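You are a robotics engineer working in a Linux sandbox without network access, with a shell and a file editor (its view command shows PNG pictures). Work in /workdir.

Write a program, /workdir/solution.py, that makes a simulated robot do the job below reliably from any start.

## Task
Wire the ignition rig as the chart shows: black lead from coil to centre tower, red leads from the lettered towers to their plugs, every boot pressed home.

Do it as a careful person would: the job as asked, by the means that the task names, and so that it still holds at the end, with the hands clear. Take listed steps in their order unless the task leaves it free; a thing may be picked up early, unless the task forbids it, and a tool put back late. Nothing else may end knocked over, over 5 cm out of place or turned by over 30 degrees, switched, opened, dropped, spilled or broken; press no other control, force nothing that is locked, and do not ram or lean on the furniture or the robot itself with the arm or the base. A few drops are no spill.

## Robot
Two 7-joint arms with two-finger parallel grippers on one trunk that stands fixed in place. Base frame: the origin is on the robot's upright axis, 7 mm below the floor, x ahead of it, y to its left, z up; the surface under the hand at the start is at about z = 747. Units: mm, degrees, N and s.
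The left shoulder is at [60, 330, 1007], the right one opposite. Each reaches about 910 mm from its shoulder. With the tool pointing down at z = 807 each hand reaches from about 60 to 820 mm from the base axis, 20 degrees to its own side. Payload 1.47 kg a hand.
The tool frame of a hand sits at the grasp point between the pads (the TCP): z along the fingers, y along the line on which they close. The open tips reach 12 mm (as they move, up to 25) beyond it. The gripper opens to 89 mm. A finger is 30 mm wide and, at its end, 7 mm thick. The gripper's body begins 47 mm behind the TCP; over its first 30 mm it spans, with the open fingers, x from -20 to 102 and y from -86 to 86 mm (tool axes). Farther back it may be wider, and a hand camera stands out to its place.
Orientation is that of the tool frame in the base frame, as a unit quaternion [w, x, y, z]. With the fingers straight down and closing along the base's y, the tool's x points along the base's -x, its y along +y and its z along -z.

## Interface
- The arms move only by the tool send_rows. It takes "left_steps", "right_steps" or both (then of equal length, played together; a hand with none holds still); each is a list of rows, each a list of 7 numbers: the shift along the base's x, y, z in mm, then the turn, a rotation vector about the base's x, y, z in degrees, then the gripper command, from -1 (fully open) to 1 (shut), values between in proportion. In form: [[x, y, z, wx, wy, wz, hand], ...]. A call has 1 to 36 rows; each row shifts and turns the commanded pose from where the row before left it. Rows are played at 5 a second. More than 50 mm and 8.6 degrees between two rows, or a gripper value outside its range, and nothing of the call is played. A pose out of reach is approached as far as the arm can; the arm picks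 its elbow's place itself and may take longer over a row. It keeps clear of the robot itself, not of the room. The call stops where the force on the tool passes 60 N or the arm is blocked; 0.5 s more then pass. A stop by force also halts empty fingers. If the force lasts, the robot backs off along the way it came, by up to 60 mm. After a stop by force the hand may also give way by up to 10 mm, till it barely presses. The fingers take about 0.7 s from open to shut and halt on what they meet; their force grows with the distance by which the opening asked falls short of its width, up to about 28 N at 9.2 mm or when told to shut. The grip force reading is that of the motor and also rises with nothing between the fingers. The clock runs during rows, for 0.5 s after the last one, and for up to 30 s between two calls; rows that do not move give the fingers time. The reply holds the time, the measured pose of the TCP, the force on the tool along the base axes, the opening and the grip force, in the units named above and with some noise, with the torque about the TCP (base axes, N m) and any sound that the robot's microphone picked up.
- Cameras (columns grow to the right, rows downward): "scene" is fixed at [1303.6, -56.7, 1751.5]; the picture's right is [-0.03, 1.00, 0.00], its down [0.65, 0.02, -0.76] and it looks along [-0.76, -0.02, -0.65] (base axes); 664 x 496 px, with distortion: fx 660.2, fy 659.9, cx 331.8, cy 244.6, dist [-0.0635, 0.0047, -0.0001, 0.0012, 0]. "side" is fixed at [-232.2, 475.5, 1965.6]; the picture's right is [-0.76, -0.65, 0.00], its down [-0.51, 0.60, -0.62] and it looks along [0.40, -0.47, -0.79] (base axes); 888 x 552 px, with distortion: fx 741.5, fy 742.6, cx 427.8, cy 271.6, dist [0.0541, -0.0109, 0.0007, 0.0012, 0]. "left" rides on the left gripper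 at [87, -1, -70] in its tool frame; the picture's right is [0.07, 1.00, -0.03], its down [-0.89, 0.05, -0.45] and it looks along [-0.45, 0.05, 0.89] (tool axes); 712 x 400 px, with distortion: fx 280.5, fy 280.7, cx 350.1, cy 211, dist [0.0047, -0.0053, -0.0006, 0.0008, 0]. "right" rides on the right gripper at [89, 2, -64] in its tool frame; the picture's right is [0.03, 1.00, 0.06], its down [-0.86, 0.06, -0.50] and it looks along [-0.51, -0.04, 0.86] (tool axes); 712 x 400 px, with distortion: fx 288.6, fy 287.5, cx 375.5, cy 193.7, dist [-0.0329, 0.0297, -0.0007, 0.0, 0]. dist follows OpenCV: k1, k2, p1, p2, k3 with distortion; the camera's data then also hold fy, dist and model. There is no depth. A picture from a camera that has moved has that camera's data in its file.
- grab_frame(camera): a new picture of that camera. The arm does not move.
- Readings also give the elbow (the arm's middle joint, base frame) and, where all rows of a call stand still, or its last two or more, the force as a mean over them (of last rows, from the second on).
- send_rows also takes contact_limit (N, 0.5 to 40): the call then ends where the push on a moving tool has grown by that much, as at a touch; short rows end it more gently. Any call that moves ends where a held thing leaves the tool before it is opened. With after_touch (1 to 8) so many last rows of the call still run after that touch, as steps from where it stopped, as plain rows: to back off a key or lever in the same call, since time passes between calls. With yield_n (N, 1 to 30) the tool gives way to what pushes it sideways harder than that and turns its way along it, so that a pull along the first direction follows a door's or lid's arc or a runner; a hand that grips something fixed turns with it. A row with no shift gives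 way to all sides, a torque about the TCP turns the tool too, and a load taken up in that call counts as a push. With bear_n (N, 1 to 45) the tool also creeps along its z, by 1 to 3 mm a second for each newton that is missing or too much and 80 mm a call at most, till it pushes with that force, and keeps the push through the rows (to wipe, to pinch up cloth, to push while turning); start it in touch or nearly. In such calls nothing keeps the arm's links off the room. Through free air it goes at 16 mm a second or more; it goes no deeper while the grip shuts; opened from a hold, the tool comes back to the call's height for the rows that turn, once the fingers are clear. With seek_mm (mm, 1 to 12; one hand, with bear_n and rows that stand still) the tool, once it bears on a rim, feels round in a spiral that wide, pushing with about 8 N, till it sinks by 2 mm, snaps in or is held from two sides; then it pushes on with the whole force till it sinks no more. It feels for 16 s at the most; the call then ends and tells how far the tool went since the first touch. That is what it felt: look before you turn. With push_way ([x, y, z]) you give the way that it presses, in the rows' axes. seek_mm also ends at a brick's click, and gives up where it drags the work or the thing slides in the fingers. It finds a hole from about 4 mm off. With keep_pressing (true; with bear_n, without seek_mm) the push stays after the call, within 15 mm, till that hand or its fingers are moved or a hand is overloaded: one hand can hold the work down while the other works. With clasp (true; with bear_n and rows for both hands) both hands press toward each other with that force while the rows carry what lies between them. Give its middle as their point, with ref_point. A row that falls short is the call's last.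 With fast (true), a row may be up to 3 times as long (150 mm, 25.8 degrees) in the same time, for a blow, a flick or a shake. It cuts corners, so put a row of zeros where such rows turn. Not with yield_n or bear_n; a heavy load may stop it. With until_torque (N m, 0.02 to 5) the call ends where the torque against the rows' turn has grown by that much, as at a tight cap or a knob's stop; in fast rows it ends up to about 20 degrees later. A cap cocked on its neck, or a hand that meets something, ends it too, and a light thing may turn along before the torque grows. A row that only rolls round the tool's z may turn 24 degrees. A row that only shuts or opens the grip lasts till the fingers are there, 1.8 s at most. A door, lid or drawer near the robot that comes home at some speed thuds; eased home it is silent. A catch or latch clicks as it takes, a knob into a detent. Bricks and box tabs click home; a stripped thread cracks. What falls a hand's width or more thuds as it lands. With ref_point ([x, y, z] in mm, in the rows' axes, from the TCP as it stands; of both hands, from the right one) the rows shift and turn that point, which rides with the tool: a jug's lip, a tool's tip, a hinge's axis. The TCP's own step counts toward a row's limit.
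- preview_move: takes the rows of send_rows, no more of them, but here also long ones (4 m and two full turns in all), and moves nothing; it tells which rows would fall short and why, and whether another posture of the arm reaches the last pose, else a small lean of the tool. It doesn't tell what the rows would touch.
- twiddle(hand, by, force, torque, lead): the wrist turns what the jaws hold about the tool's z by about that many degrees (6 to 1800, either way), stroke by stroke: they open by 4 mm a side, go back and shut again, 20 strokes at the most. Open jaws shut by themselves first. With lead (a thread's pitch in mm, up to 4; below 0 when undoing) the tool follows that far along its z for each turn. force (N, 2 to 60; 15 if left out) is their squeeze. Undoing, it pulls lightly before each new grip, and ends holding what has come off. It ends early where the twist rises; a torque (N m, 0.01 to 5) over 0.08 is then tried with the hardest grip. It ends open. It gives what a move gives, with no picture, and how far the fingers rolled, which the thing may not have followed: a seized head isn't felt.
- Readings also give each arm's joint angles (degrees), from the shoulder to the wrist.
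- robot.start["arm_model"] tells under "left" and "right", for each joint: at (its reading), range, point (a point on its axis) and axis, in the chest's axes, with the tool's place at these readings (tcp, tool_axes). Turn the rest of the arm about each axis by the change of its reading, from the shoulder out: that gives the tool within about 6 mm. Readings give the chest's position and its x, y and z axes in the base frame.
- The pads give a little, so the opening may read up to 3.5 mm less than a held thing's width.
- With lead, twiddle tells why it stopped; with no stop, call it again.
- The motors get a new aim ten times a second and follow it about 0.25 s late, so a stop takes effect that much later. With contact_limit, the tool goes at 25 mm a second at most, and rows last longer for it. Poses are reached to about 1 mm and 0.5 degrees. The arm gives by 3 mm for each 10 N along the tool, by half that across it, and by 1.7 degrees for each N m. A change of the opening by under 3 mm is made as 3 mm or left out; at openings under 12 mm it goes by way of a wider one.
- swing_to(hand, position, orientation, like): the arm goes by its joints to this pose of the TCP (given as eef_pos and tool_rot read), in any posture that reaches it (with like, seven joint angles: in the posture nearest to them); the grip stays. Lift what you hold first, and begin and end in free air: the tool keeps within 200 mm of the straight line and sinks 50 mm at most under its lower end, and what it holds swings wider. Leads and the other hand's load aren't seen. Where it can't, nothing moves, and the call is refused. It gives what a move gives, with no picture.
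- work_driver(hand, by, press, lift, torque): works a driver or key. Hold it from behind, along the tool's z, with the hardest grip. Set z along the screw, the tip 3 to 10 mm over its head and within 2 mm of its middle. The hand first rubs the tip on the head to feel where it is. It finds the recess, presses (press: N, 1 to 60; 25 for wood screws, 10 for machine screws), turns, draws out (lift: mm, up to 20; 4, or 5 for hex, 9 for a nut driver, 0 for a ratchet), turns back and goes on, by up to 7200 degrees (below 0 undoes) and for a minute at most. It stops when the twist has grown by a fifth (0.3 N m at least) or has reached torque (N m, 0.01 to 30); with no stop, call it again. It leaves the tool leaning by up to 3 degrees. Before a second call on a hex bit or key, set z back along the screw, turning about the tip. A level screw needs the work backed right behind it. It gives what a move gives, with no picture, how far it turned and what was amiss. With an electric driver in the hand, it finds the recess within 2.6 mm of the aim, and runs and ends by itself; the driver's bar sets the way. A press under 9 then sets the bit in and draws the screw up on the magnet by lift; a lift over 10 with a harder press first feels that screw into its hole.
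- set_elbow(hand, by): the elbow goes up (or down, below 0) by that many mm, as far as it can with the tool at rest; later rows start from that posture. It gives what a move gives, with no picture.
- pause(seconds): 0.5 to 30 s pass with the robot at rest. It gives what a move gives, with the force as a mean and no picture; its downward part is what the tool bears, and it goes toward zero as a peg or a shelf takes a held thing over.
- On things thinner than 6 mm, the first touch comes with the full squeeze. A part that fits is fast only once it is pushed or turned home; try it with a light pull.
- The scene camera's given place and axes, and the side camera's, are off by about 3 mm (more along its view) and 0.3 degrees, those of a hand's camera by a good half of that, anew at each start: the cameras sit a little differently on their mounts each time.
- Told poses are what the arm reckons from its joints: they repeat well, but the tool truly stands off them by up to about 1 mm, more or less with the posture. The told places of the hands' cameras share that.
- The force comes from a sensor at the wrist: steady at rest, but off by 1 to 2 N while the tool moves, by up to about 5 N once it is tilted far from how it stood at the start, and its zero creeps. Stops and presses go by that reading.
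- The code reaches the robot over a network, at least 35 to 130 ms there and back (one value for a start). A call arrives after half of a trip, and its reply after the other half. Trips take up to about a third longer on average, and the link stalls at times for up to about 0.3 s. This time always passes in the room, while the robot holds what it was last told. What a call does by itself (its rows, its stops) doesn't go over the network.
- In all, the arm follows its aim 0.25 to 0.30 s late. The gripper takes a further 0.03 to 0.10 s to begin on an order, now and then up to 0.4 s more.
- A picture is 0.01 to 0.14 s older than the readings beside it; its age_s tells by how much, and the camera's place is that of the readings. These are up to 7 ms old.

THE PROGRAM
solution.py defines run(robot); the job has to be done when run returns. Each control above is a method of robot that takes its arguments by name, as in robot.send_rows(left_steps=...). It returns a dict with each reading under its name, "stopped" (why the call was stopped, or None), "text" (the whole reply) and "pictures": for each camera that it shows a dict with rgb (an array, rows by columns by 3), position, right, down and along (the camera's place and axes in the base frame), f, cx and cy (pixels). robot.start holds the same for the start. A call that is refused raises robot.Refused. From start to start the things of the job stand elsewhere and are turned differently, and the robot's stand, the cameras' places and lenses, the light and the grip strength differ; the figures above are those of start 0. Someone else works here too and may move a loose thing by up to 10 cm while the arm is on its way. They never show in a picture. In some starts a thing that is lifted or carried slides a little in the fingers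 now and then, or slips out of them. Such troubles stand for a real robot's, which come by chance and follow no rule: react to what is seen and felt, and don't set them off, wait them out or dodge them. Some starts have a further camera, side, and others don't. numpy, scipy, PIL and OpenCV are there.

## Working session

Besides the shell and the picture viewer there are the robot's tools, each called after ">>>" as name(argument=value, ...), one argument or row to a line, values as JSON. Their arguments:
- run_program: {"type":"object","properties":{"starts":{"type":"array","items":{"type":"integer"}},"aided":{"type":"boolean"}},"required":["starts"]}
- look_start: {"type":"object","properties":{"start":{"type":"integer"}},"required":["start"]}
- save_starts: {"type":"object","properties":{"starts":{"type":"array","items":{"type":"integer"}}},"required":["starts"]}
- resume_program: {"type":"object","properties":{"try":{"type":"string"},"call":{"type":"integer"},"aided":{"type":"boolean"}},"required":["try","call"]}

Start 0 reads:
clock: 0.0
left_eef_pos: [528.1, 76.4, 1113.9]
left_tool_rot: [-0.001, -0.001, 1.0, 0.001]
left_force: [0.0, 0.0, 0.0]
left_moment: [0.0, 0.0, 0.0]
left_grip_width: 88.7
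left_grasp_force: 0.0
left_joint angles: [7.8, 13.5, 25.1, 77.2, -5.8, 90.6, -147.7]
left_elbow: [171.0, 291.9, 1281.1]
right_eef_pos: [366.5, -282.5, 1085.2]
right_tool_rot: [0.0, 0.001, 1.0, 0.001]
right_force: [0.0, 0.0, 0.0]
right_moment: [0.0, 0.0, 0.0]
right_grip_width: 88.7
right_grasp_force: 0.2
right_joint angles: [61.7, -43.2, -34.5, 125.9, -22.8, 91.7, -145.6]
right_elbow: [6.0, -493.1, 1250.1]
chest position: [0.0, 0.2, 1006.8]
chest axes: [[1.0, 0.0, 0.0], [0.0, 1.0, 0.0], [0.0, 0.0, 1.0]]
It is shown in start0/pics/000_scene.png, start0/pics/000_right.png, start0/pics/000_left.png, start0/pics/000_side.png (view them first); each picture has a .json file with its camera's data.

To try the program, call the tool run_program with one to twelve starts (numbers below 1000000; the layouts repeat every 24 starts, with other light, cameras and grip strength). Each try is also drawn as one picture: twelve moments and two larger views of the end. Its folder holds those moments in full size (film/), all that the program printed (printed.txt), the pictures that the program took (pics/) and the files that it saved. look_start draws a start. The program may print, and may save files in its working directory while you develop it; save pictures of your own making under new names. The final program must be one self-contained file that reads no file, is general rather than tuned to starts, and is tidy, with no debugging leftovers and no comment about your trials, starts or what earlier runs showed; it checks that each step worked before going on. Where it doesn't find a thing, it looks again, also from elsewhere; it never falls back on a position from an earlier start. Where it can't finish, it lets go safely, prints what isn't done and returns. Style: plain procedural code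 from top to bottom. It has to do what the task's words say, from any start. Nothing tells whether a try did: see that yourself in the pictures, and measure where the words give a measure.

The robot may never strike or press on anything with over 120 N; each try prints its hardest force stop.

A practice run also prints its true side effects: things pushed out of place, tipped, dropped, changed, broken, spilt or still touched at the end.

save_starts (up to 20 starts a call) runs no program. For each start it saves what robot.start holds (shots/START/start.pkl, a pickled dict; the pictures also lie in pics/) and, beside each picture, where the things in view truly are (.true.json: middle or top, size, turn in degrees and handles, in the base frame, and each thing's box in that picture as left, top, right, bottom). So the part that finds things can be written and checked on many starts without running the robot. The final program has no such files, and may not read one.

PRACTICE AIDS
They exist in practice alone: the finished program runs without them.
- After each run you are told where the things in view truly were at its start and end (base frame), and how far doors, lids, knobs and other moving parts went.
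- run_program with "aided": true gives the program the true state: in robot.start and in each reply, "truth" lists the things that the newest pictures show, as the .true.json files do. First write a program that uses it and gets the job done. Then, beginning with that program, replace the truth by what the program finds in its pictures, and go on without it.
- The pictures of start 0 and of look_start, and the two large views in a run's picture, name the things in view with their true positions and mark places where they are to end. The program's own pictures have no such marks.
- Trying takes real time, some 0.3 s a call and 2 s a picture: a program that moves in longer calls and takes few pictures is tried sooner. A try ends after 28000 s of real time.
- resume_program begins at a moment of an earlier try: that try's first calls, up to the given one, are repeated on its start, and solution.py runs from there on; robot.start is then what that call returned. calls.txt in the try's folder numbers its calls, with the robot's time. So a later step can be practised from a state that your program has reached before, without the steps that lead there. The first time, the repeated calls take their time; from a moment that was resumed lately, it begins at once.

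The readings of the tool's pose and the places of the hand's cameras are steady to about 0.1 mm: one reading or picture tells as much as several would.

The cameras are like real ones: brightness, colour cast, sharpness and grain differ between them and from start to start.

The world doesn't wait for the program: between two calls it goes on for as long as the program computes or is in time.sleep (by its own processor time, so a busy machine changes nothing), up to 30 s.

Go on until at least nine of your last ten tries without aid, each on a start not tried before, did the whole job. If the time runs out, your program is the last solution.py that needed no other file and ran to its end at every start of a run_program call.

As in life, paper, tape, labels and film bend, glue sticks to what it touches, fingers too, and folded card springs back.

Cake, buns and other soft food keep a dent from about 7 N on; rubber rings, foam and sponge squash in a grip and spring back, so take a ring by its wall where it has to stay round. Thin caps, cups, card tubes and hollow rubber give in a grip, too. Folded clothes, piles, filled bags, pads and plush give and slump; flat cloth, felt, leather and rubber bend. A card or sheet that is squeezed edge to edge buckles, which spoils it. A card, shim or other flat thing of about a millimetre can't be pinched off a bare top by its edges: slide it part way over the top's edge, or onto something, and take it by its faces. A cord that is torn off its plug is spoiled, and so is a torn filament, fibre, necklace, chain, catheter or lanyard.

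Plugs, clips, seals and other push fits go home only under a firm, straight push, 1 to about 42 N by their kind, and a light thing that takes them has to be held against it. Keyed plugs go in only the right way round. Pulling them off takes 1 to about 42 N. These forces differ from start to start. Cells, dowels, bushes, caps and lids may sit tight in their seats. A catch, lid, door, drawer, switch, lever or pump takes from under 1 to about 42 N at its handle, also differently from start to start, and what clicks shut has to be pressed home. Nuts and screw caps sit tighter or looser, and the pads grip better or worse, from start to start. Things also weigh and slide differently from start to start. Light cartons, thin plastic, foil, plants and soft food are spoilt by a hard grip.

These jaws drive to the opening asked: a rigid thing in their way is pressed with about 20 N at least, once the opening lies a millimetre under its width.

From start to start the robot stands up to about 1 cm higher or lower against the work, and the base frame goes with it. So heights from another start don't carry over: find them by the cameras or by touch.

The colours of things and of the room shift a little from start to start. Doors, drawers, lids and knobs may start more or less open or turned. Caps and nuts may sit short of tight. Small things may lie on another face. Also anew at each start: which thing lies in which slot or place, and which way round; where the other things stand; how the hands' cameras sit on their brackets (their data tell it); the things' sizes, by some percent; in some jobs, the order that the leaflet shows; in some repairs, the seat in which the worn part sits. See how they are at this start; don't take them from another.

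```bash
cd /workdir; ls -laR . | head -50; cat start0/pics/*.json; nproc; free -g; python3 -c "import cv2, scipy, numpy; print(cv2.__version__, scipy.__version__, numpy.__version__)"; pip list 2>/dev/null
```

```text
.:
total 16
drwxr-xr-x  4 agent agent 4096 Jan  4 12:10 .
drwxr-xr-x 22 root  root  4096 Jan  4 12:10 ..
drwxr-xr-x  2 agent agent 4096 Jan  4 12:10 pics
drwxr-xr-x  3 agent agent 4096 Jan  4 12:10 start0

./pics:
total 8
drwxr-xr-x 2 agent agent 4096 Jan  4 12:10 .
drwxr-xr-x 4 agent agent 4096 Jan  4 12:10 ..

./start0:
total 12
drwxr-xr-x 3 agent agent 4096 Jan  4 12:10 .
drwxr-xr-x 4 agent agent 4096 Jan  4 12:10 ..
drwxr-xr-x 2 agent agent 4096 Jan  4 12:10 pics

./start0/pics:
total 1876
drwxr-xr-x 2 agent agent   4096 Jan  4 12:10 .
drwxr-xr-x 3 agent agent   4096 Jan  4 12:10 ..
-rw-r--r-- 1 agent agent    273 Jan  1  1970 000_left.json
-rw-r--r-- 1 agent agent 413328 Jan  1  1970 000_left.png
-rw-r--r-- 1 agent agent    275 Jan  1  1970 000_right.json
-rw-r--r-- 1 agent agent 377913 Jan  1  1970 000_right.png
-rw-r--r-- 1 agent agent    276 Jan  1  1970 000_scene.json
-rw-r--r-- 1 agent agent 432526 Jan  1  1970 000_scene.png
-rw-r--r-- 1 agent agent    276 Jan  1  1970 000_side.json
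-rw-r--r-- 1 agent agent 666036 Jan  1  1970 000_side.png
{"position": [439.6, 74.4, 1184.5], "right": [-0.0721, 0.9971, 0.0268], "down": [0.891, 0.0523, 0.4511], "along": [0.4483, 0.0564, -0.8921], "f": 280.5, "cx": 350.1, "cy": 211.0, "fy": 280.7, "dist": [0.0047, -0.0053, -0.0006, 0.0008, 0], "model": "radial", "age_s": 0.098}{"position": [276.9, -281.0, 1149.6], "right": [-0.0251, 0.9976, -0.0636], "down": [0.8619, 0.0538, 0.5043], "along": [0.5066, -0.0422, -0.8612], "f": 288.6, "cx": 375.5, "cy": 193.7, "fy": 287.5, "dist": [-0.0329, 0.0297, -0.0007, 0.0, 0], "model": "radial", "age_s": 0.088}{"position": [1303.6, -56.7, 1751.5], "right": [-0.0321, 0.9995, 0.0], "down": [0.6498, 0.0209, -0.7598], "along": [-0.7594, -0.0244, -0.6502], "f": 660.2, "cx": 331.8, "cy": 244.6, "fy": 659.9, "dist": [-0.0635, 0.0047, -0.0001, 0.0012, 0], "model": "radial", "age_s": 0.113}{"position": [-232.2, 475.5, 1965.6], "right": [-0.7584, -0.6518, 0.0], "down": [-0.5118, 0.5954, -0.6193], "along": [0.4037, -0.4697, -0.7852], "f": 741.5, "cx": 427.8, "cy": 271.6, "fy": 742.6, "dist": [0.0541, -0.0109, 0.0007, 0.0012, 0], "model": "radial", "age_s": 0.092}2
               total        used        free      shared  buff/cache   available
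Mem:               3           0           3           0           0           3
Swap:              0           0           0
4.12.0 1.16.1 2.3.5
```

View /workdir/start0/pics/000_scene.png

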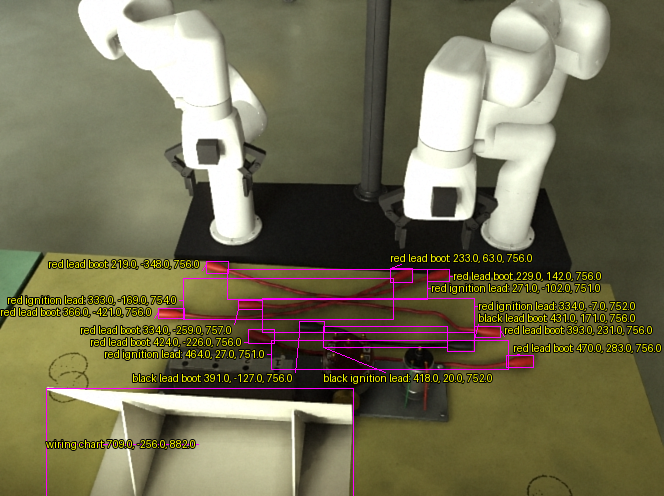

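View /workdir/start0/pics/000_right.png

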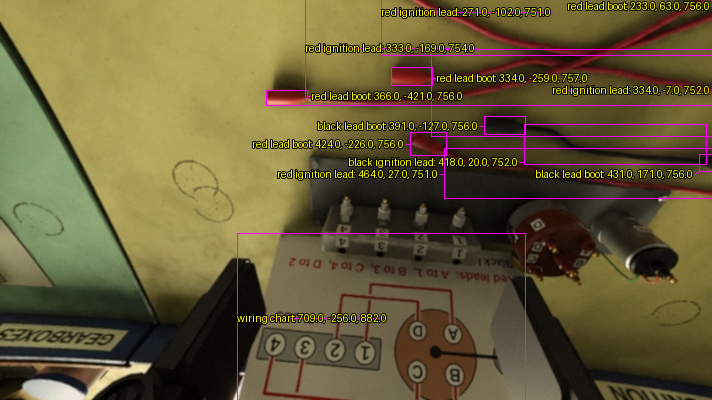

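View /workdir/start0/pics/000_left.png

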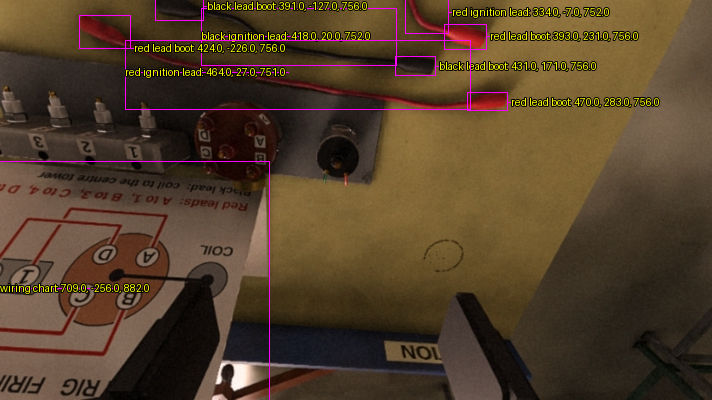

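View /workdir/start0/pics/000_side.png

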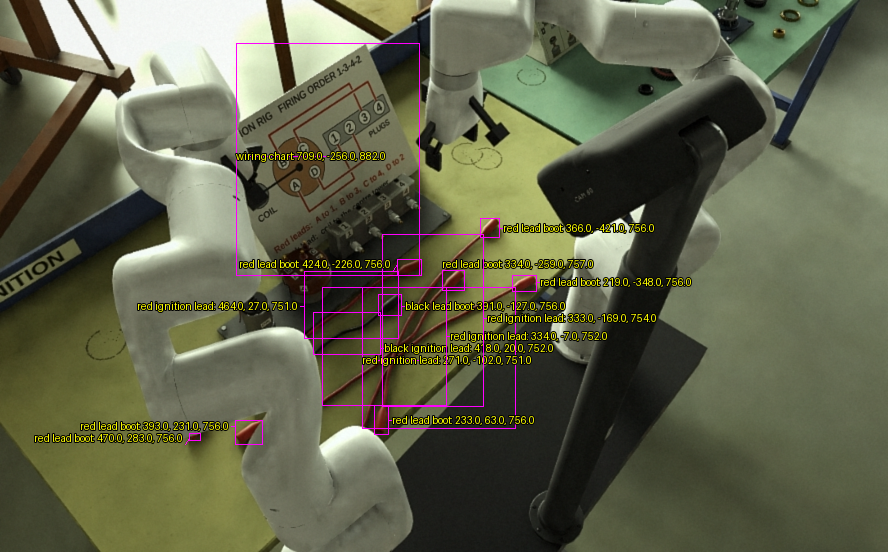

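>>> save_starts(
  starts=[0,1,2,3,4,5,6,7,8,9,10,11],
)

```text
shots/0: start.pkl, pics/000_scene.true.json, pics/000_right.true.json, pics/000_left.true.json, pics/000_side.true.json
shots/1: start.pkl, pics/000_scene.true.json, pics/000_right.true.json, pics/000_left.true.json, pics/000_side.true.json
shots/2: start.pkl, pics/000_scene.true.json, pics/000_right.true.json, pics/000_left.true.json, pics/000_side.true.json
shots/3: start.pkl, pics/000_scene.true.json, pics/000_right.true.json, pics/000_left.true.json, pics/000_side.true.json
shots/4: start.pkl, pics/000_scene.true.json, pics/000_right.true.json, pics/000_left.true.json, pics/000_side.true.json
shots/5: start.pkl, pics/000_scene.true.json, pics/000_right.true.json, pics/000_left.true.json, pics/000_side.true.json
shots/6: start.pkl, pics/000_scene.true.json, pics/000_right.true.json, pics/000_left.true.json, pics/000_side.true.json
shots/7: start.pkl, pics/000_scene.true.json, pics/000_right.true.json, pics/000_left.true.json, pics/000_side.true.json
shots/8: start.pkl, pics/000_scene.true.json, pics/000_right.true.json, pics/000_left.true.json, pics/000_side.true.json
shots/9: start.pkl, pics/000_scene.true.json, pics/000_right.true.json, pics/000_left.true.json, pics/000_side.true.json
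shots/10: start.pkl, pics/000_scene.true.json, pics/000_right.true.json, pics/000_left.true.json, pics/000_side.true.json
shots/11: start.pkl, pics/000_scene.true.json, pics/000_right.true.json, pics/000_left.true.json, pics/000_side.true.json
```

>>> save_starts(
  starts=[12,13,14,15,16,17,18,19,20,21,22,23],
)

```text
start 12: the simulator could not run this start; take another
shots/13: start.pkl, pics/000_scene.true.json, pics/000_right.true.json, pics/000_left.true.json, pics/000_side.true.json
shots/14: start.pkl, pics/000_scene.true.json, pics/000_right.true.json, pics/000_left.true.json, pics/000_side.true.json
shots/15: start.pkl, pics/000_scene.true.json, pics/000_right.true.json, pics/000_left.true.json, pics/000_side.true.json
shots/16: start.pkl, pics/000_scene.true.json, pics/000_right.true.json, pics/000_left.true.json, pics/000_side.true.json
shots/17: start.pkl, pics/000_scene.true.json, pics/000_right.true.json, pics/000_left.true.json, pics/000_side.true.json
shots/18: start.pkl, pics/000_scene.true.json, pics/000_right.true.json, pics/000_left.true.json, pics/000_side.true.json
shots/19: start.pkl, pics/000_scene.true.json, pics/000_right.true.json, pics/000_left.true.json, pics/000_side.true.json
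shots/20: start.pkl, pics/000_scene.true.json, pics/000_right.true.json, pics/000_left.true.json, pics/000_side.true.json
shots/21: start.pkl, pics/000_scene.true.json, pics/000_right.true.json, pics/000_left.true.json, pics/000_side.true.json
shots/22: start.pkl, pics/000_scene.true.json, pics/000_right.true.json, pics/000_left.true.json, pics/000_side.true.json
start 23: the simulator could not run this start; take another
```

```bash
cd /workdir; ls shots/0/pics; cat shots/0/pics/000_scene.true.json; python3 -c "
import pickle
s=pickle.load(open('shots/0/start.pkl','rb'))
for k,v in s.items():
    if k!='pictures': print(k,v)
for k,v in s['pictures'].items(): print(k,{a:b for a,b in v.items() if a!='rgb'})
"
```

```text
000_left.json
000_left.png
000_left.true.json
000_right.json
000_right.png
000_right.true.json
000_scene.json
000_scene.png
000_scene.true.json
000_side.json
000_side.png
000_side.true.json
{"time_s": 0.0, "things": [{"name": "black ignition lead", "centre": [418.0, 20.0, 752.0], "corners": [[392.0, -105.0, 756.0], [392.0, -105.0, 756.0], [430.0, 149.0, 756.0], [430.0, 149.0, 756.0]], "top_z": 756.0, "box": [323, 326, 447, 347]}, {"name": "black lead boot", "centre": [431.0, 171.0, 756.0], "size": [19.0, 19.0, 50.0], "yaw": -2.0, "tilt": 90, "foot_top_z": [743.0, 769.0], "box": [447, 340, 474, 351]}, {"name": "black lead boot", "centre": [391.0, -127.0, 756.0], "size": [19.0, 19.0, 50.0], "yaw": -5.0, "tilt": 90, "foot_top_z": [743.0, 769.0], "box": [299, 321, 324, 332]}, {"name": "red ignition lead", "centre": [271.0, -102.0, 751.0], "corners": [[237.0, 121.0, 756.0], [227.0, -326.0, 756.0], [227.0, -326.0, 756.0], [237.0, 121.0, 756.0]], "top_z": 756.0, "box": [227, 269, 427, 299]}, {"name": "red lead boot", "centre": [229.0, 142.0, 756.0], "size":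 [19.0, 19.0, 50.0], "yaw": 21.0, "tilt": 90, "foot_top_z": [743.0, 769.0], "box": [427, 269, 449, 281]}, {"name": "red lead boot", "centre": [219.0, -348.0, 756.0], "size": [19.0, 19.0, 50.0], "yaw": -19.0, "tilt": 90, "foot_top_z": [743.0, 769.0], "box": [206, 261, 228, 273]}, {"name": "red ignition lead", "centre": [334.0, -7.0, 752.0], "corners": [[334.0, -236.0, 757.0], [334.0, -236.0, 757.0], [389.0, 208.0, 757.0], [389.0, 208.0, 757.0]], "top_z": 757.0, "box": [262, 298, 474, 332]}, {"name": "red lead boot", "centre": [393.0, 231.0, 756.0], "size": [19.0, 19.0, 50.0], "yaw": -8.0, "tilt": 90, "foot_top_z": [745.0, 768.0], "box": [474, 326, 500, 337]}, {"name": "red lead boot", "centre": [334.0, -259.0, 757.0], "size": [19.0, 19.0, 50.0], "yaw": -1.0, "tilt": 90, "foot_top_z": [743.0, 770.0], "box": [238, 300, 262, 309]}, {"name": "red ignition lead", "centre": [333.0, -169.0, 754.0], "corners": [[245.0, 44.0, 756.0], [365.0, -399.0, 755.0], [365.0, -399.0, 755.0], [245.0, 44.0, 756.0]], "top_z": 758.0, "box": [183, 278, 393, 319]}, {"name": "red lead boot", "centre": [233.0, 63.0, 756.0], "size": [19.0, 19.0, 50.0], "yaw": 32.0, "tilt": 90, "foot_top_z": [743.0, 769.0], "box": [390, 268, 412, 282]}, {"name": "red lead boot", "centre": [366.0, -421.0, 756.0], "size": [19.0, 19.0, 50.0], "yaw": 180.0, "tilt": 93, "foot_top_z": [742.0, 771.0], "box": [158, 308, 184, 318]}, {"name": "red ignition lead", "centre": [464.0, 27.0, 751.0], "corners": [[432.0, -204.0, 756.0], [432.0, -204.0, 756.0], [474.0, 260.0, 756.0], [474.0, 260.0, 756.0]], "top_z": 756.0, "box": [271, 340, 508, 369]}, {"name": "red lead boot", "centre": [470.0, 283.0, 756.0], "size": [19.0, 19.0, 50.0], "yaw": 10.0, "tilt": 90, "foot_top_z": [743.0, 769.0], "box": [506, 355, 533, 367]}, {"name": "red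 lead boot", "centre": [424.0, -226.0, 756.0], "size": [19.0, 19.0, 50.0], "yaw": -22.0, "tilt": 90, "foot_top_z": [743.0, 769.0], "box": [248, 329, 274, 343]}, {"name": "wiring chart", "centre": [709.0, -256.0, 882.0], "size": [426.0, 195.0, 269.0], "yaw": -92.0, "tilt": 0, "foot_top_z": [747.0, 1016.0], "box": [46, 388, 353, 501]}]}stopped None
text clock: 0.0
left_eef_pos: [528.1, 76.4, 1113.9]
left_tool_rot: [-0.001, -0.001, 1.0, 0.001]
left_force: [0.0, 0.0, 0.0]
left_moment: [0.0, 0.0, 0.0]
left_grip_width: 88.7
left_grasp_force: 0.0
left_joint angles: [7.8, 13.5, 25.1, 77.2, -5.8, 90.6, -147.7]
left_elbow: [171.0, 291.9, 1281.1]
right_eef_pos: [366.5, -282.5, 1085.2]
right_tool_rot: [0.0, 0.001, 1.0, 0.001]
right_force: [0.0, 0.0, 0.0]
right_moment: [0.0, 0.0, 0.0]
right_grip_width: 88.7
right_grasp_force: 0.2
right_joint angles: [61.7, -43.2, -34.5, 125.9, -22.8, 91.7, -145.6]
right_elbow: [6.0, -493.1, 1250.1]
chest position: [0.0, 0.2, 1006.8]
chest axes: [[1.0, 0.0, 0.0], [0.0, 1.0, 0.0], [0.0, 0.0, 1.0]]
clock 0.0
left_eef_pos [528.1, 76.4, 1113.9]
left_tool_rot [-0.001, -0.001, 1.0, 0.001]
left_force [0.0, 0.0, 0.0]
left_moment [0.0, 0.0, 0.0]
left_grip_width 88.7
left_grasp_force 0.0
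left_joint angles [7.8, 13.5, 25.1, 77.2, -5.8, 90.6, -147.7]
left_elbow [171.0, 291.9, 1281.1]
right_eef_pos [366.5, -282.5, 1085.2]
right_tool_rot [0.0, 0.001, 1.0, 0.001]
right_force [0.0, 0.0, 0.0]
right_moment [0.0, 0.0, 0.0]
right_grip_width 88.7
right_grasp_force 0.2
right_joint angles [61.7, -43.2, -34.5, 125.9, -22.8, 91.7, -145.6]
right_elbow [6.0, -493.1, 1250.1]
chest position [0.0, 0.2, 1006.8]
chest axes [[1.0, 0.0, 0.0], [0.0, 1.0, 0.0], [0.0, 0.0, 1.0]]
arm_model {'left': {'at': [7.8, 13.54, 25.1, 77.21, -5.75, 90.59, -147.7], 'range': [[-175.0, 175.0], [-116.0, 118.0], [-175.0, 175.0], [-3.0, 181.0], [-175.0, 175.0], [-95.0, 178.0], [-175.0, 175.0]], 'point': [[60.0, 330.0, 0.0], [60.0, 330.0, 0.0], [128.0, 320.7, 284.9], [170.7, 292.3, 273.7], [464.0, 116.5, 353.7], [464.0, 116.5, 353.7], [528.2, 76.1, 256.6]], 'axis': [[0.0, 0.0, -1.0], [0.1358, 0.9907, 0.0], [-0.232, 0.0318, -0.9722], [0.5316, 0.8412, -0.0994], [-0.8458, 0.5335, -0.0084], [0.5335, 0.8458, 0.0008], [0.0011, -0.0017, 1.0]], 'slides': [False, False, False, False, False, False, False], 'tcp': [528.0, 76.3, 106.8], 'tool_axes': [[-1.0, -0.001, 0.0011], [-0.001, 1.0, 0.0017], [-0.0011, 0.0017, -1.0]]}, 'right': {'at': [61.68, -43.2, -34.52, 125.85, -22.76, 91.7, -145.55], 'range': [[-175.0, 175.0], [-116.0, 118.0], [-175.0, 175.0], [-3.0, 181.0], [-175.0, 175.0], [-95.0, 178.0], [-175.0, 175.0]], 'point': [[60.0, -330.0, 0.0], [60.0, -330.0, 0.0], [-35.2, -506.6, 213.6], [6.0, -492.9, 243.2], [303.9, -325.9, 325.0], [303.9, -325.9, 325.0], [366.6, -282.9, 228.0]], 'axis': [[0.0, 0.0, 1.0], [-0.8803, 0.4744, 0.0], [-0.3248, -0.6027, 0.7289], [-0.5294, 0.7545, 0.3879], [0.8255, 0.5636, 0.0303], [-0.5639, 0.8258, 0.0013], [-0.0001, 0.0015, -1.0]], 'slides': [False, False, False, False, False,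 False, False], 'tcp': [366.6, -282.7, 78.2], 'tool_axes': [[-1.0, 0.002, 0.0001], [0.002, 1.0, 0.0015], [-0.0001, 0.0015, -1.0]]}}
scene {'position': array([1303.6,  -56.7, 1751.5]), 'right': array([-0.0321,  0.9995,  0.    ]), 'down': array([ 0.6498,  0.0209, -0.7598]), 'along': array([-0.7594, -0.0244, -0.6502]), 'f': 660.2, 'cx': 331.8, 'cy': 244.6, 'fy': 659.9, 'dist': array([-0.0635,  0.0047, -0.0001,  0.0012,  0.    ]), 'model': 'radial', 'age_s': 0.113}
right {'position': array([ 276.9, -281. , 1149.6]), 'right': array([-0.0251,  0.9976, -0.0636]), 'down': array([0.8619, 0.0538, 0.5043]), 'along': array([ 0.5066, -0.0422, -0.8612]), 'f': 288.6, 'cx': 375.5, 'cy': 193.7, 'fy': 287.5, 'dist': array([-0.0329,  0.0297, -0.0007,  0.    ,  0.    ]), 'model': 'radial', 'age_s': 0.088}
left {'position': array([ 439.6,   74.4, 1184.5]), 'right': array([-0.0721,  0.9971,  0.0268]), 'down': array([0.891 , 0.0523, 0.4511]), 'along': array([ 0.4483,  0.0564, -0.8921]), 'f': 280.5, 'cx': 350.1, 'cy': 211.0, 'fy': 280.7, 'dist': array([ 0.0047, -0.0053, -0.0006,  0.0008,  0.    ]), 'model': 'radial', 'age_s': 0.098}
side {'position': array([-232.2,  475.5, 1965.6]), 'right': array([-0.7584, -0.6518,  0.    ]), 'down': array([-0.5118,  0.5954, -0.6193]), 'along': array([ 0.4037, -0.4697, -0.7852]), 'f': 741.5, 'cx': 427.8, 'cy': 271.6, 'fy': 742.6, 'dist': array([ 0.0541, -0.0109,  0.0007,  0.0012,  0.    ]), 'model': 'radial', 'age_s': 0.092}
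```

```bash
cd /workdir; mkdir -p dev v; cat > dev/mont.py <<'E'
import cv2, numpy as np, sys
def mont(ims, cols, out, scale=1.0, labels=None):
    ims=[cv2.imread(i) if isinstance(i,str) else i for i in ims]
    ims=[cv2.resize(i,None,fx=scale,fy=scale,interpolation=cv2.INTER_AREA if scale<1 else cv2.INTER_CUBIC) for i in ims]
    ims=[cv2.cvtColor(i,cv2.COLOR_GRAY2BGR) if i.ndim==2 else i for i in ims]
    h=max(i.shape[0] for i in ims); w=max(i.shape[1] for i in ims)
    rows=(len(ims)+cols-1)//cols
    M=np.zeros((rows*h,cols*w,3),np.uint8)
    for k,i in enumerate(ims):
        r,c=divmod(k,cols); M[r*h:r*h+i.shape[0],c*w:c*w+i.shape[1]]=i
        if labels: cv2.putText(M,str(labels[k]),(c*w+4,r*h+16),0,0.5,(0,255,255),1)
    cv2.imwrite(out,M)
if __name__=='__main__':
    out,cols,scale=sys.argv[1],int(sys.argv[2]),float(sys.argv[3])
    mont(sys.argv[4:],cols,out,scale,[a[-28:] for a in sys.argv[4:]])
E
python3 dev/mont.py v/a.png 3 1 shots/{1,2,3,4,5,6,7,8,9}/pics/000_scene.png
python3 dev/mont.py v/b.png 3 0.75 shots/{1,2,3,4,5,6,7,8,9}/pics/000_side.png
python3 dev/mont.py v/c.png 2 1 shots/{1,2,3,4}/pics/000_{left,right}.png

```

```text
(no output)
```

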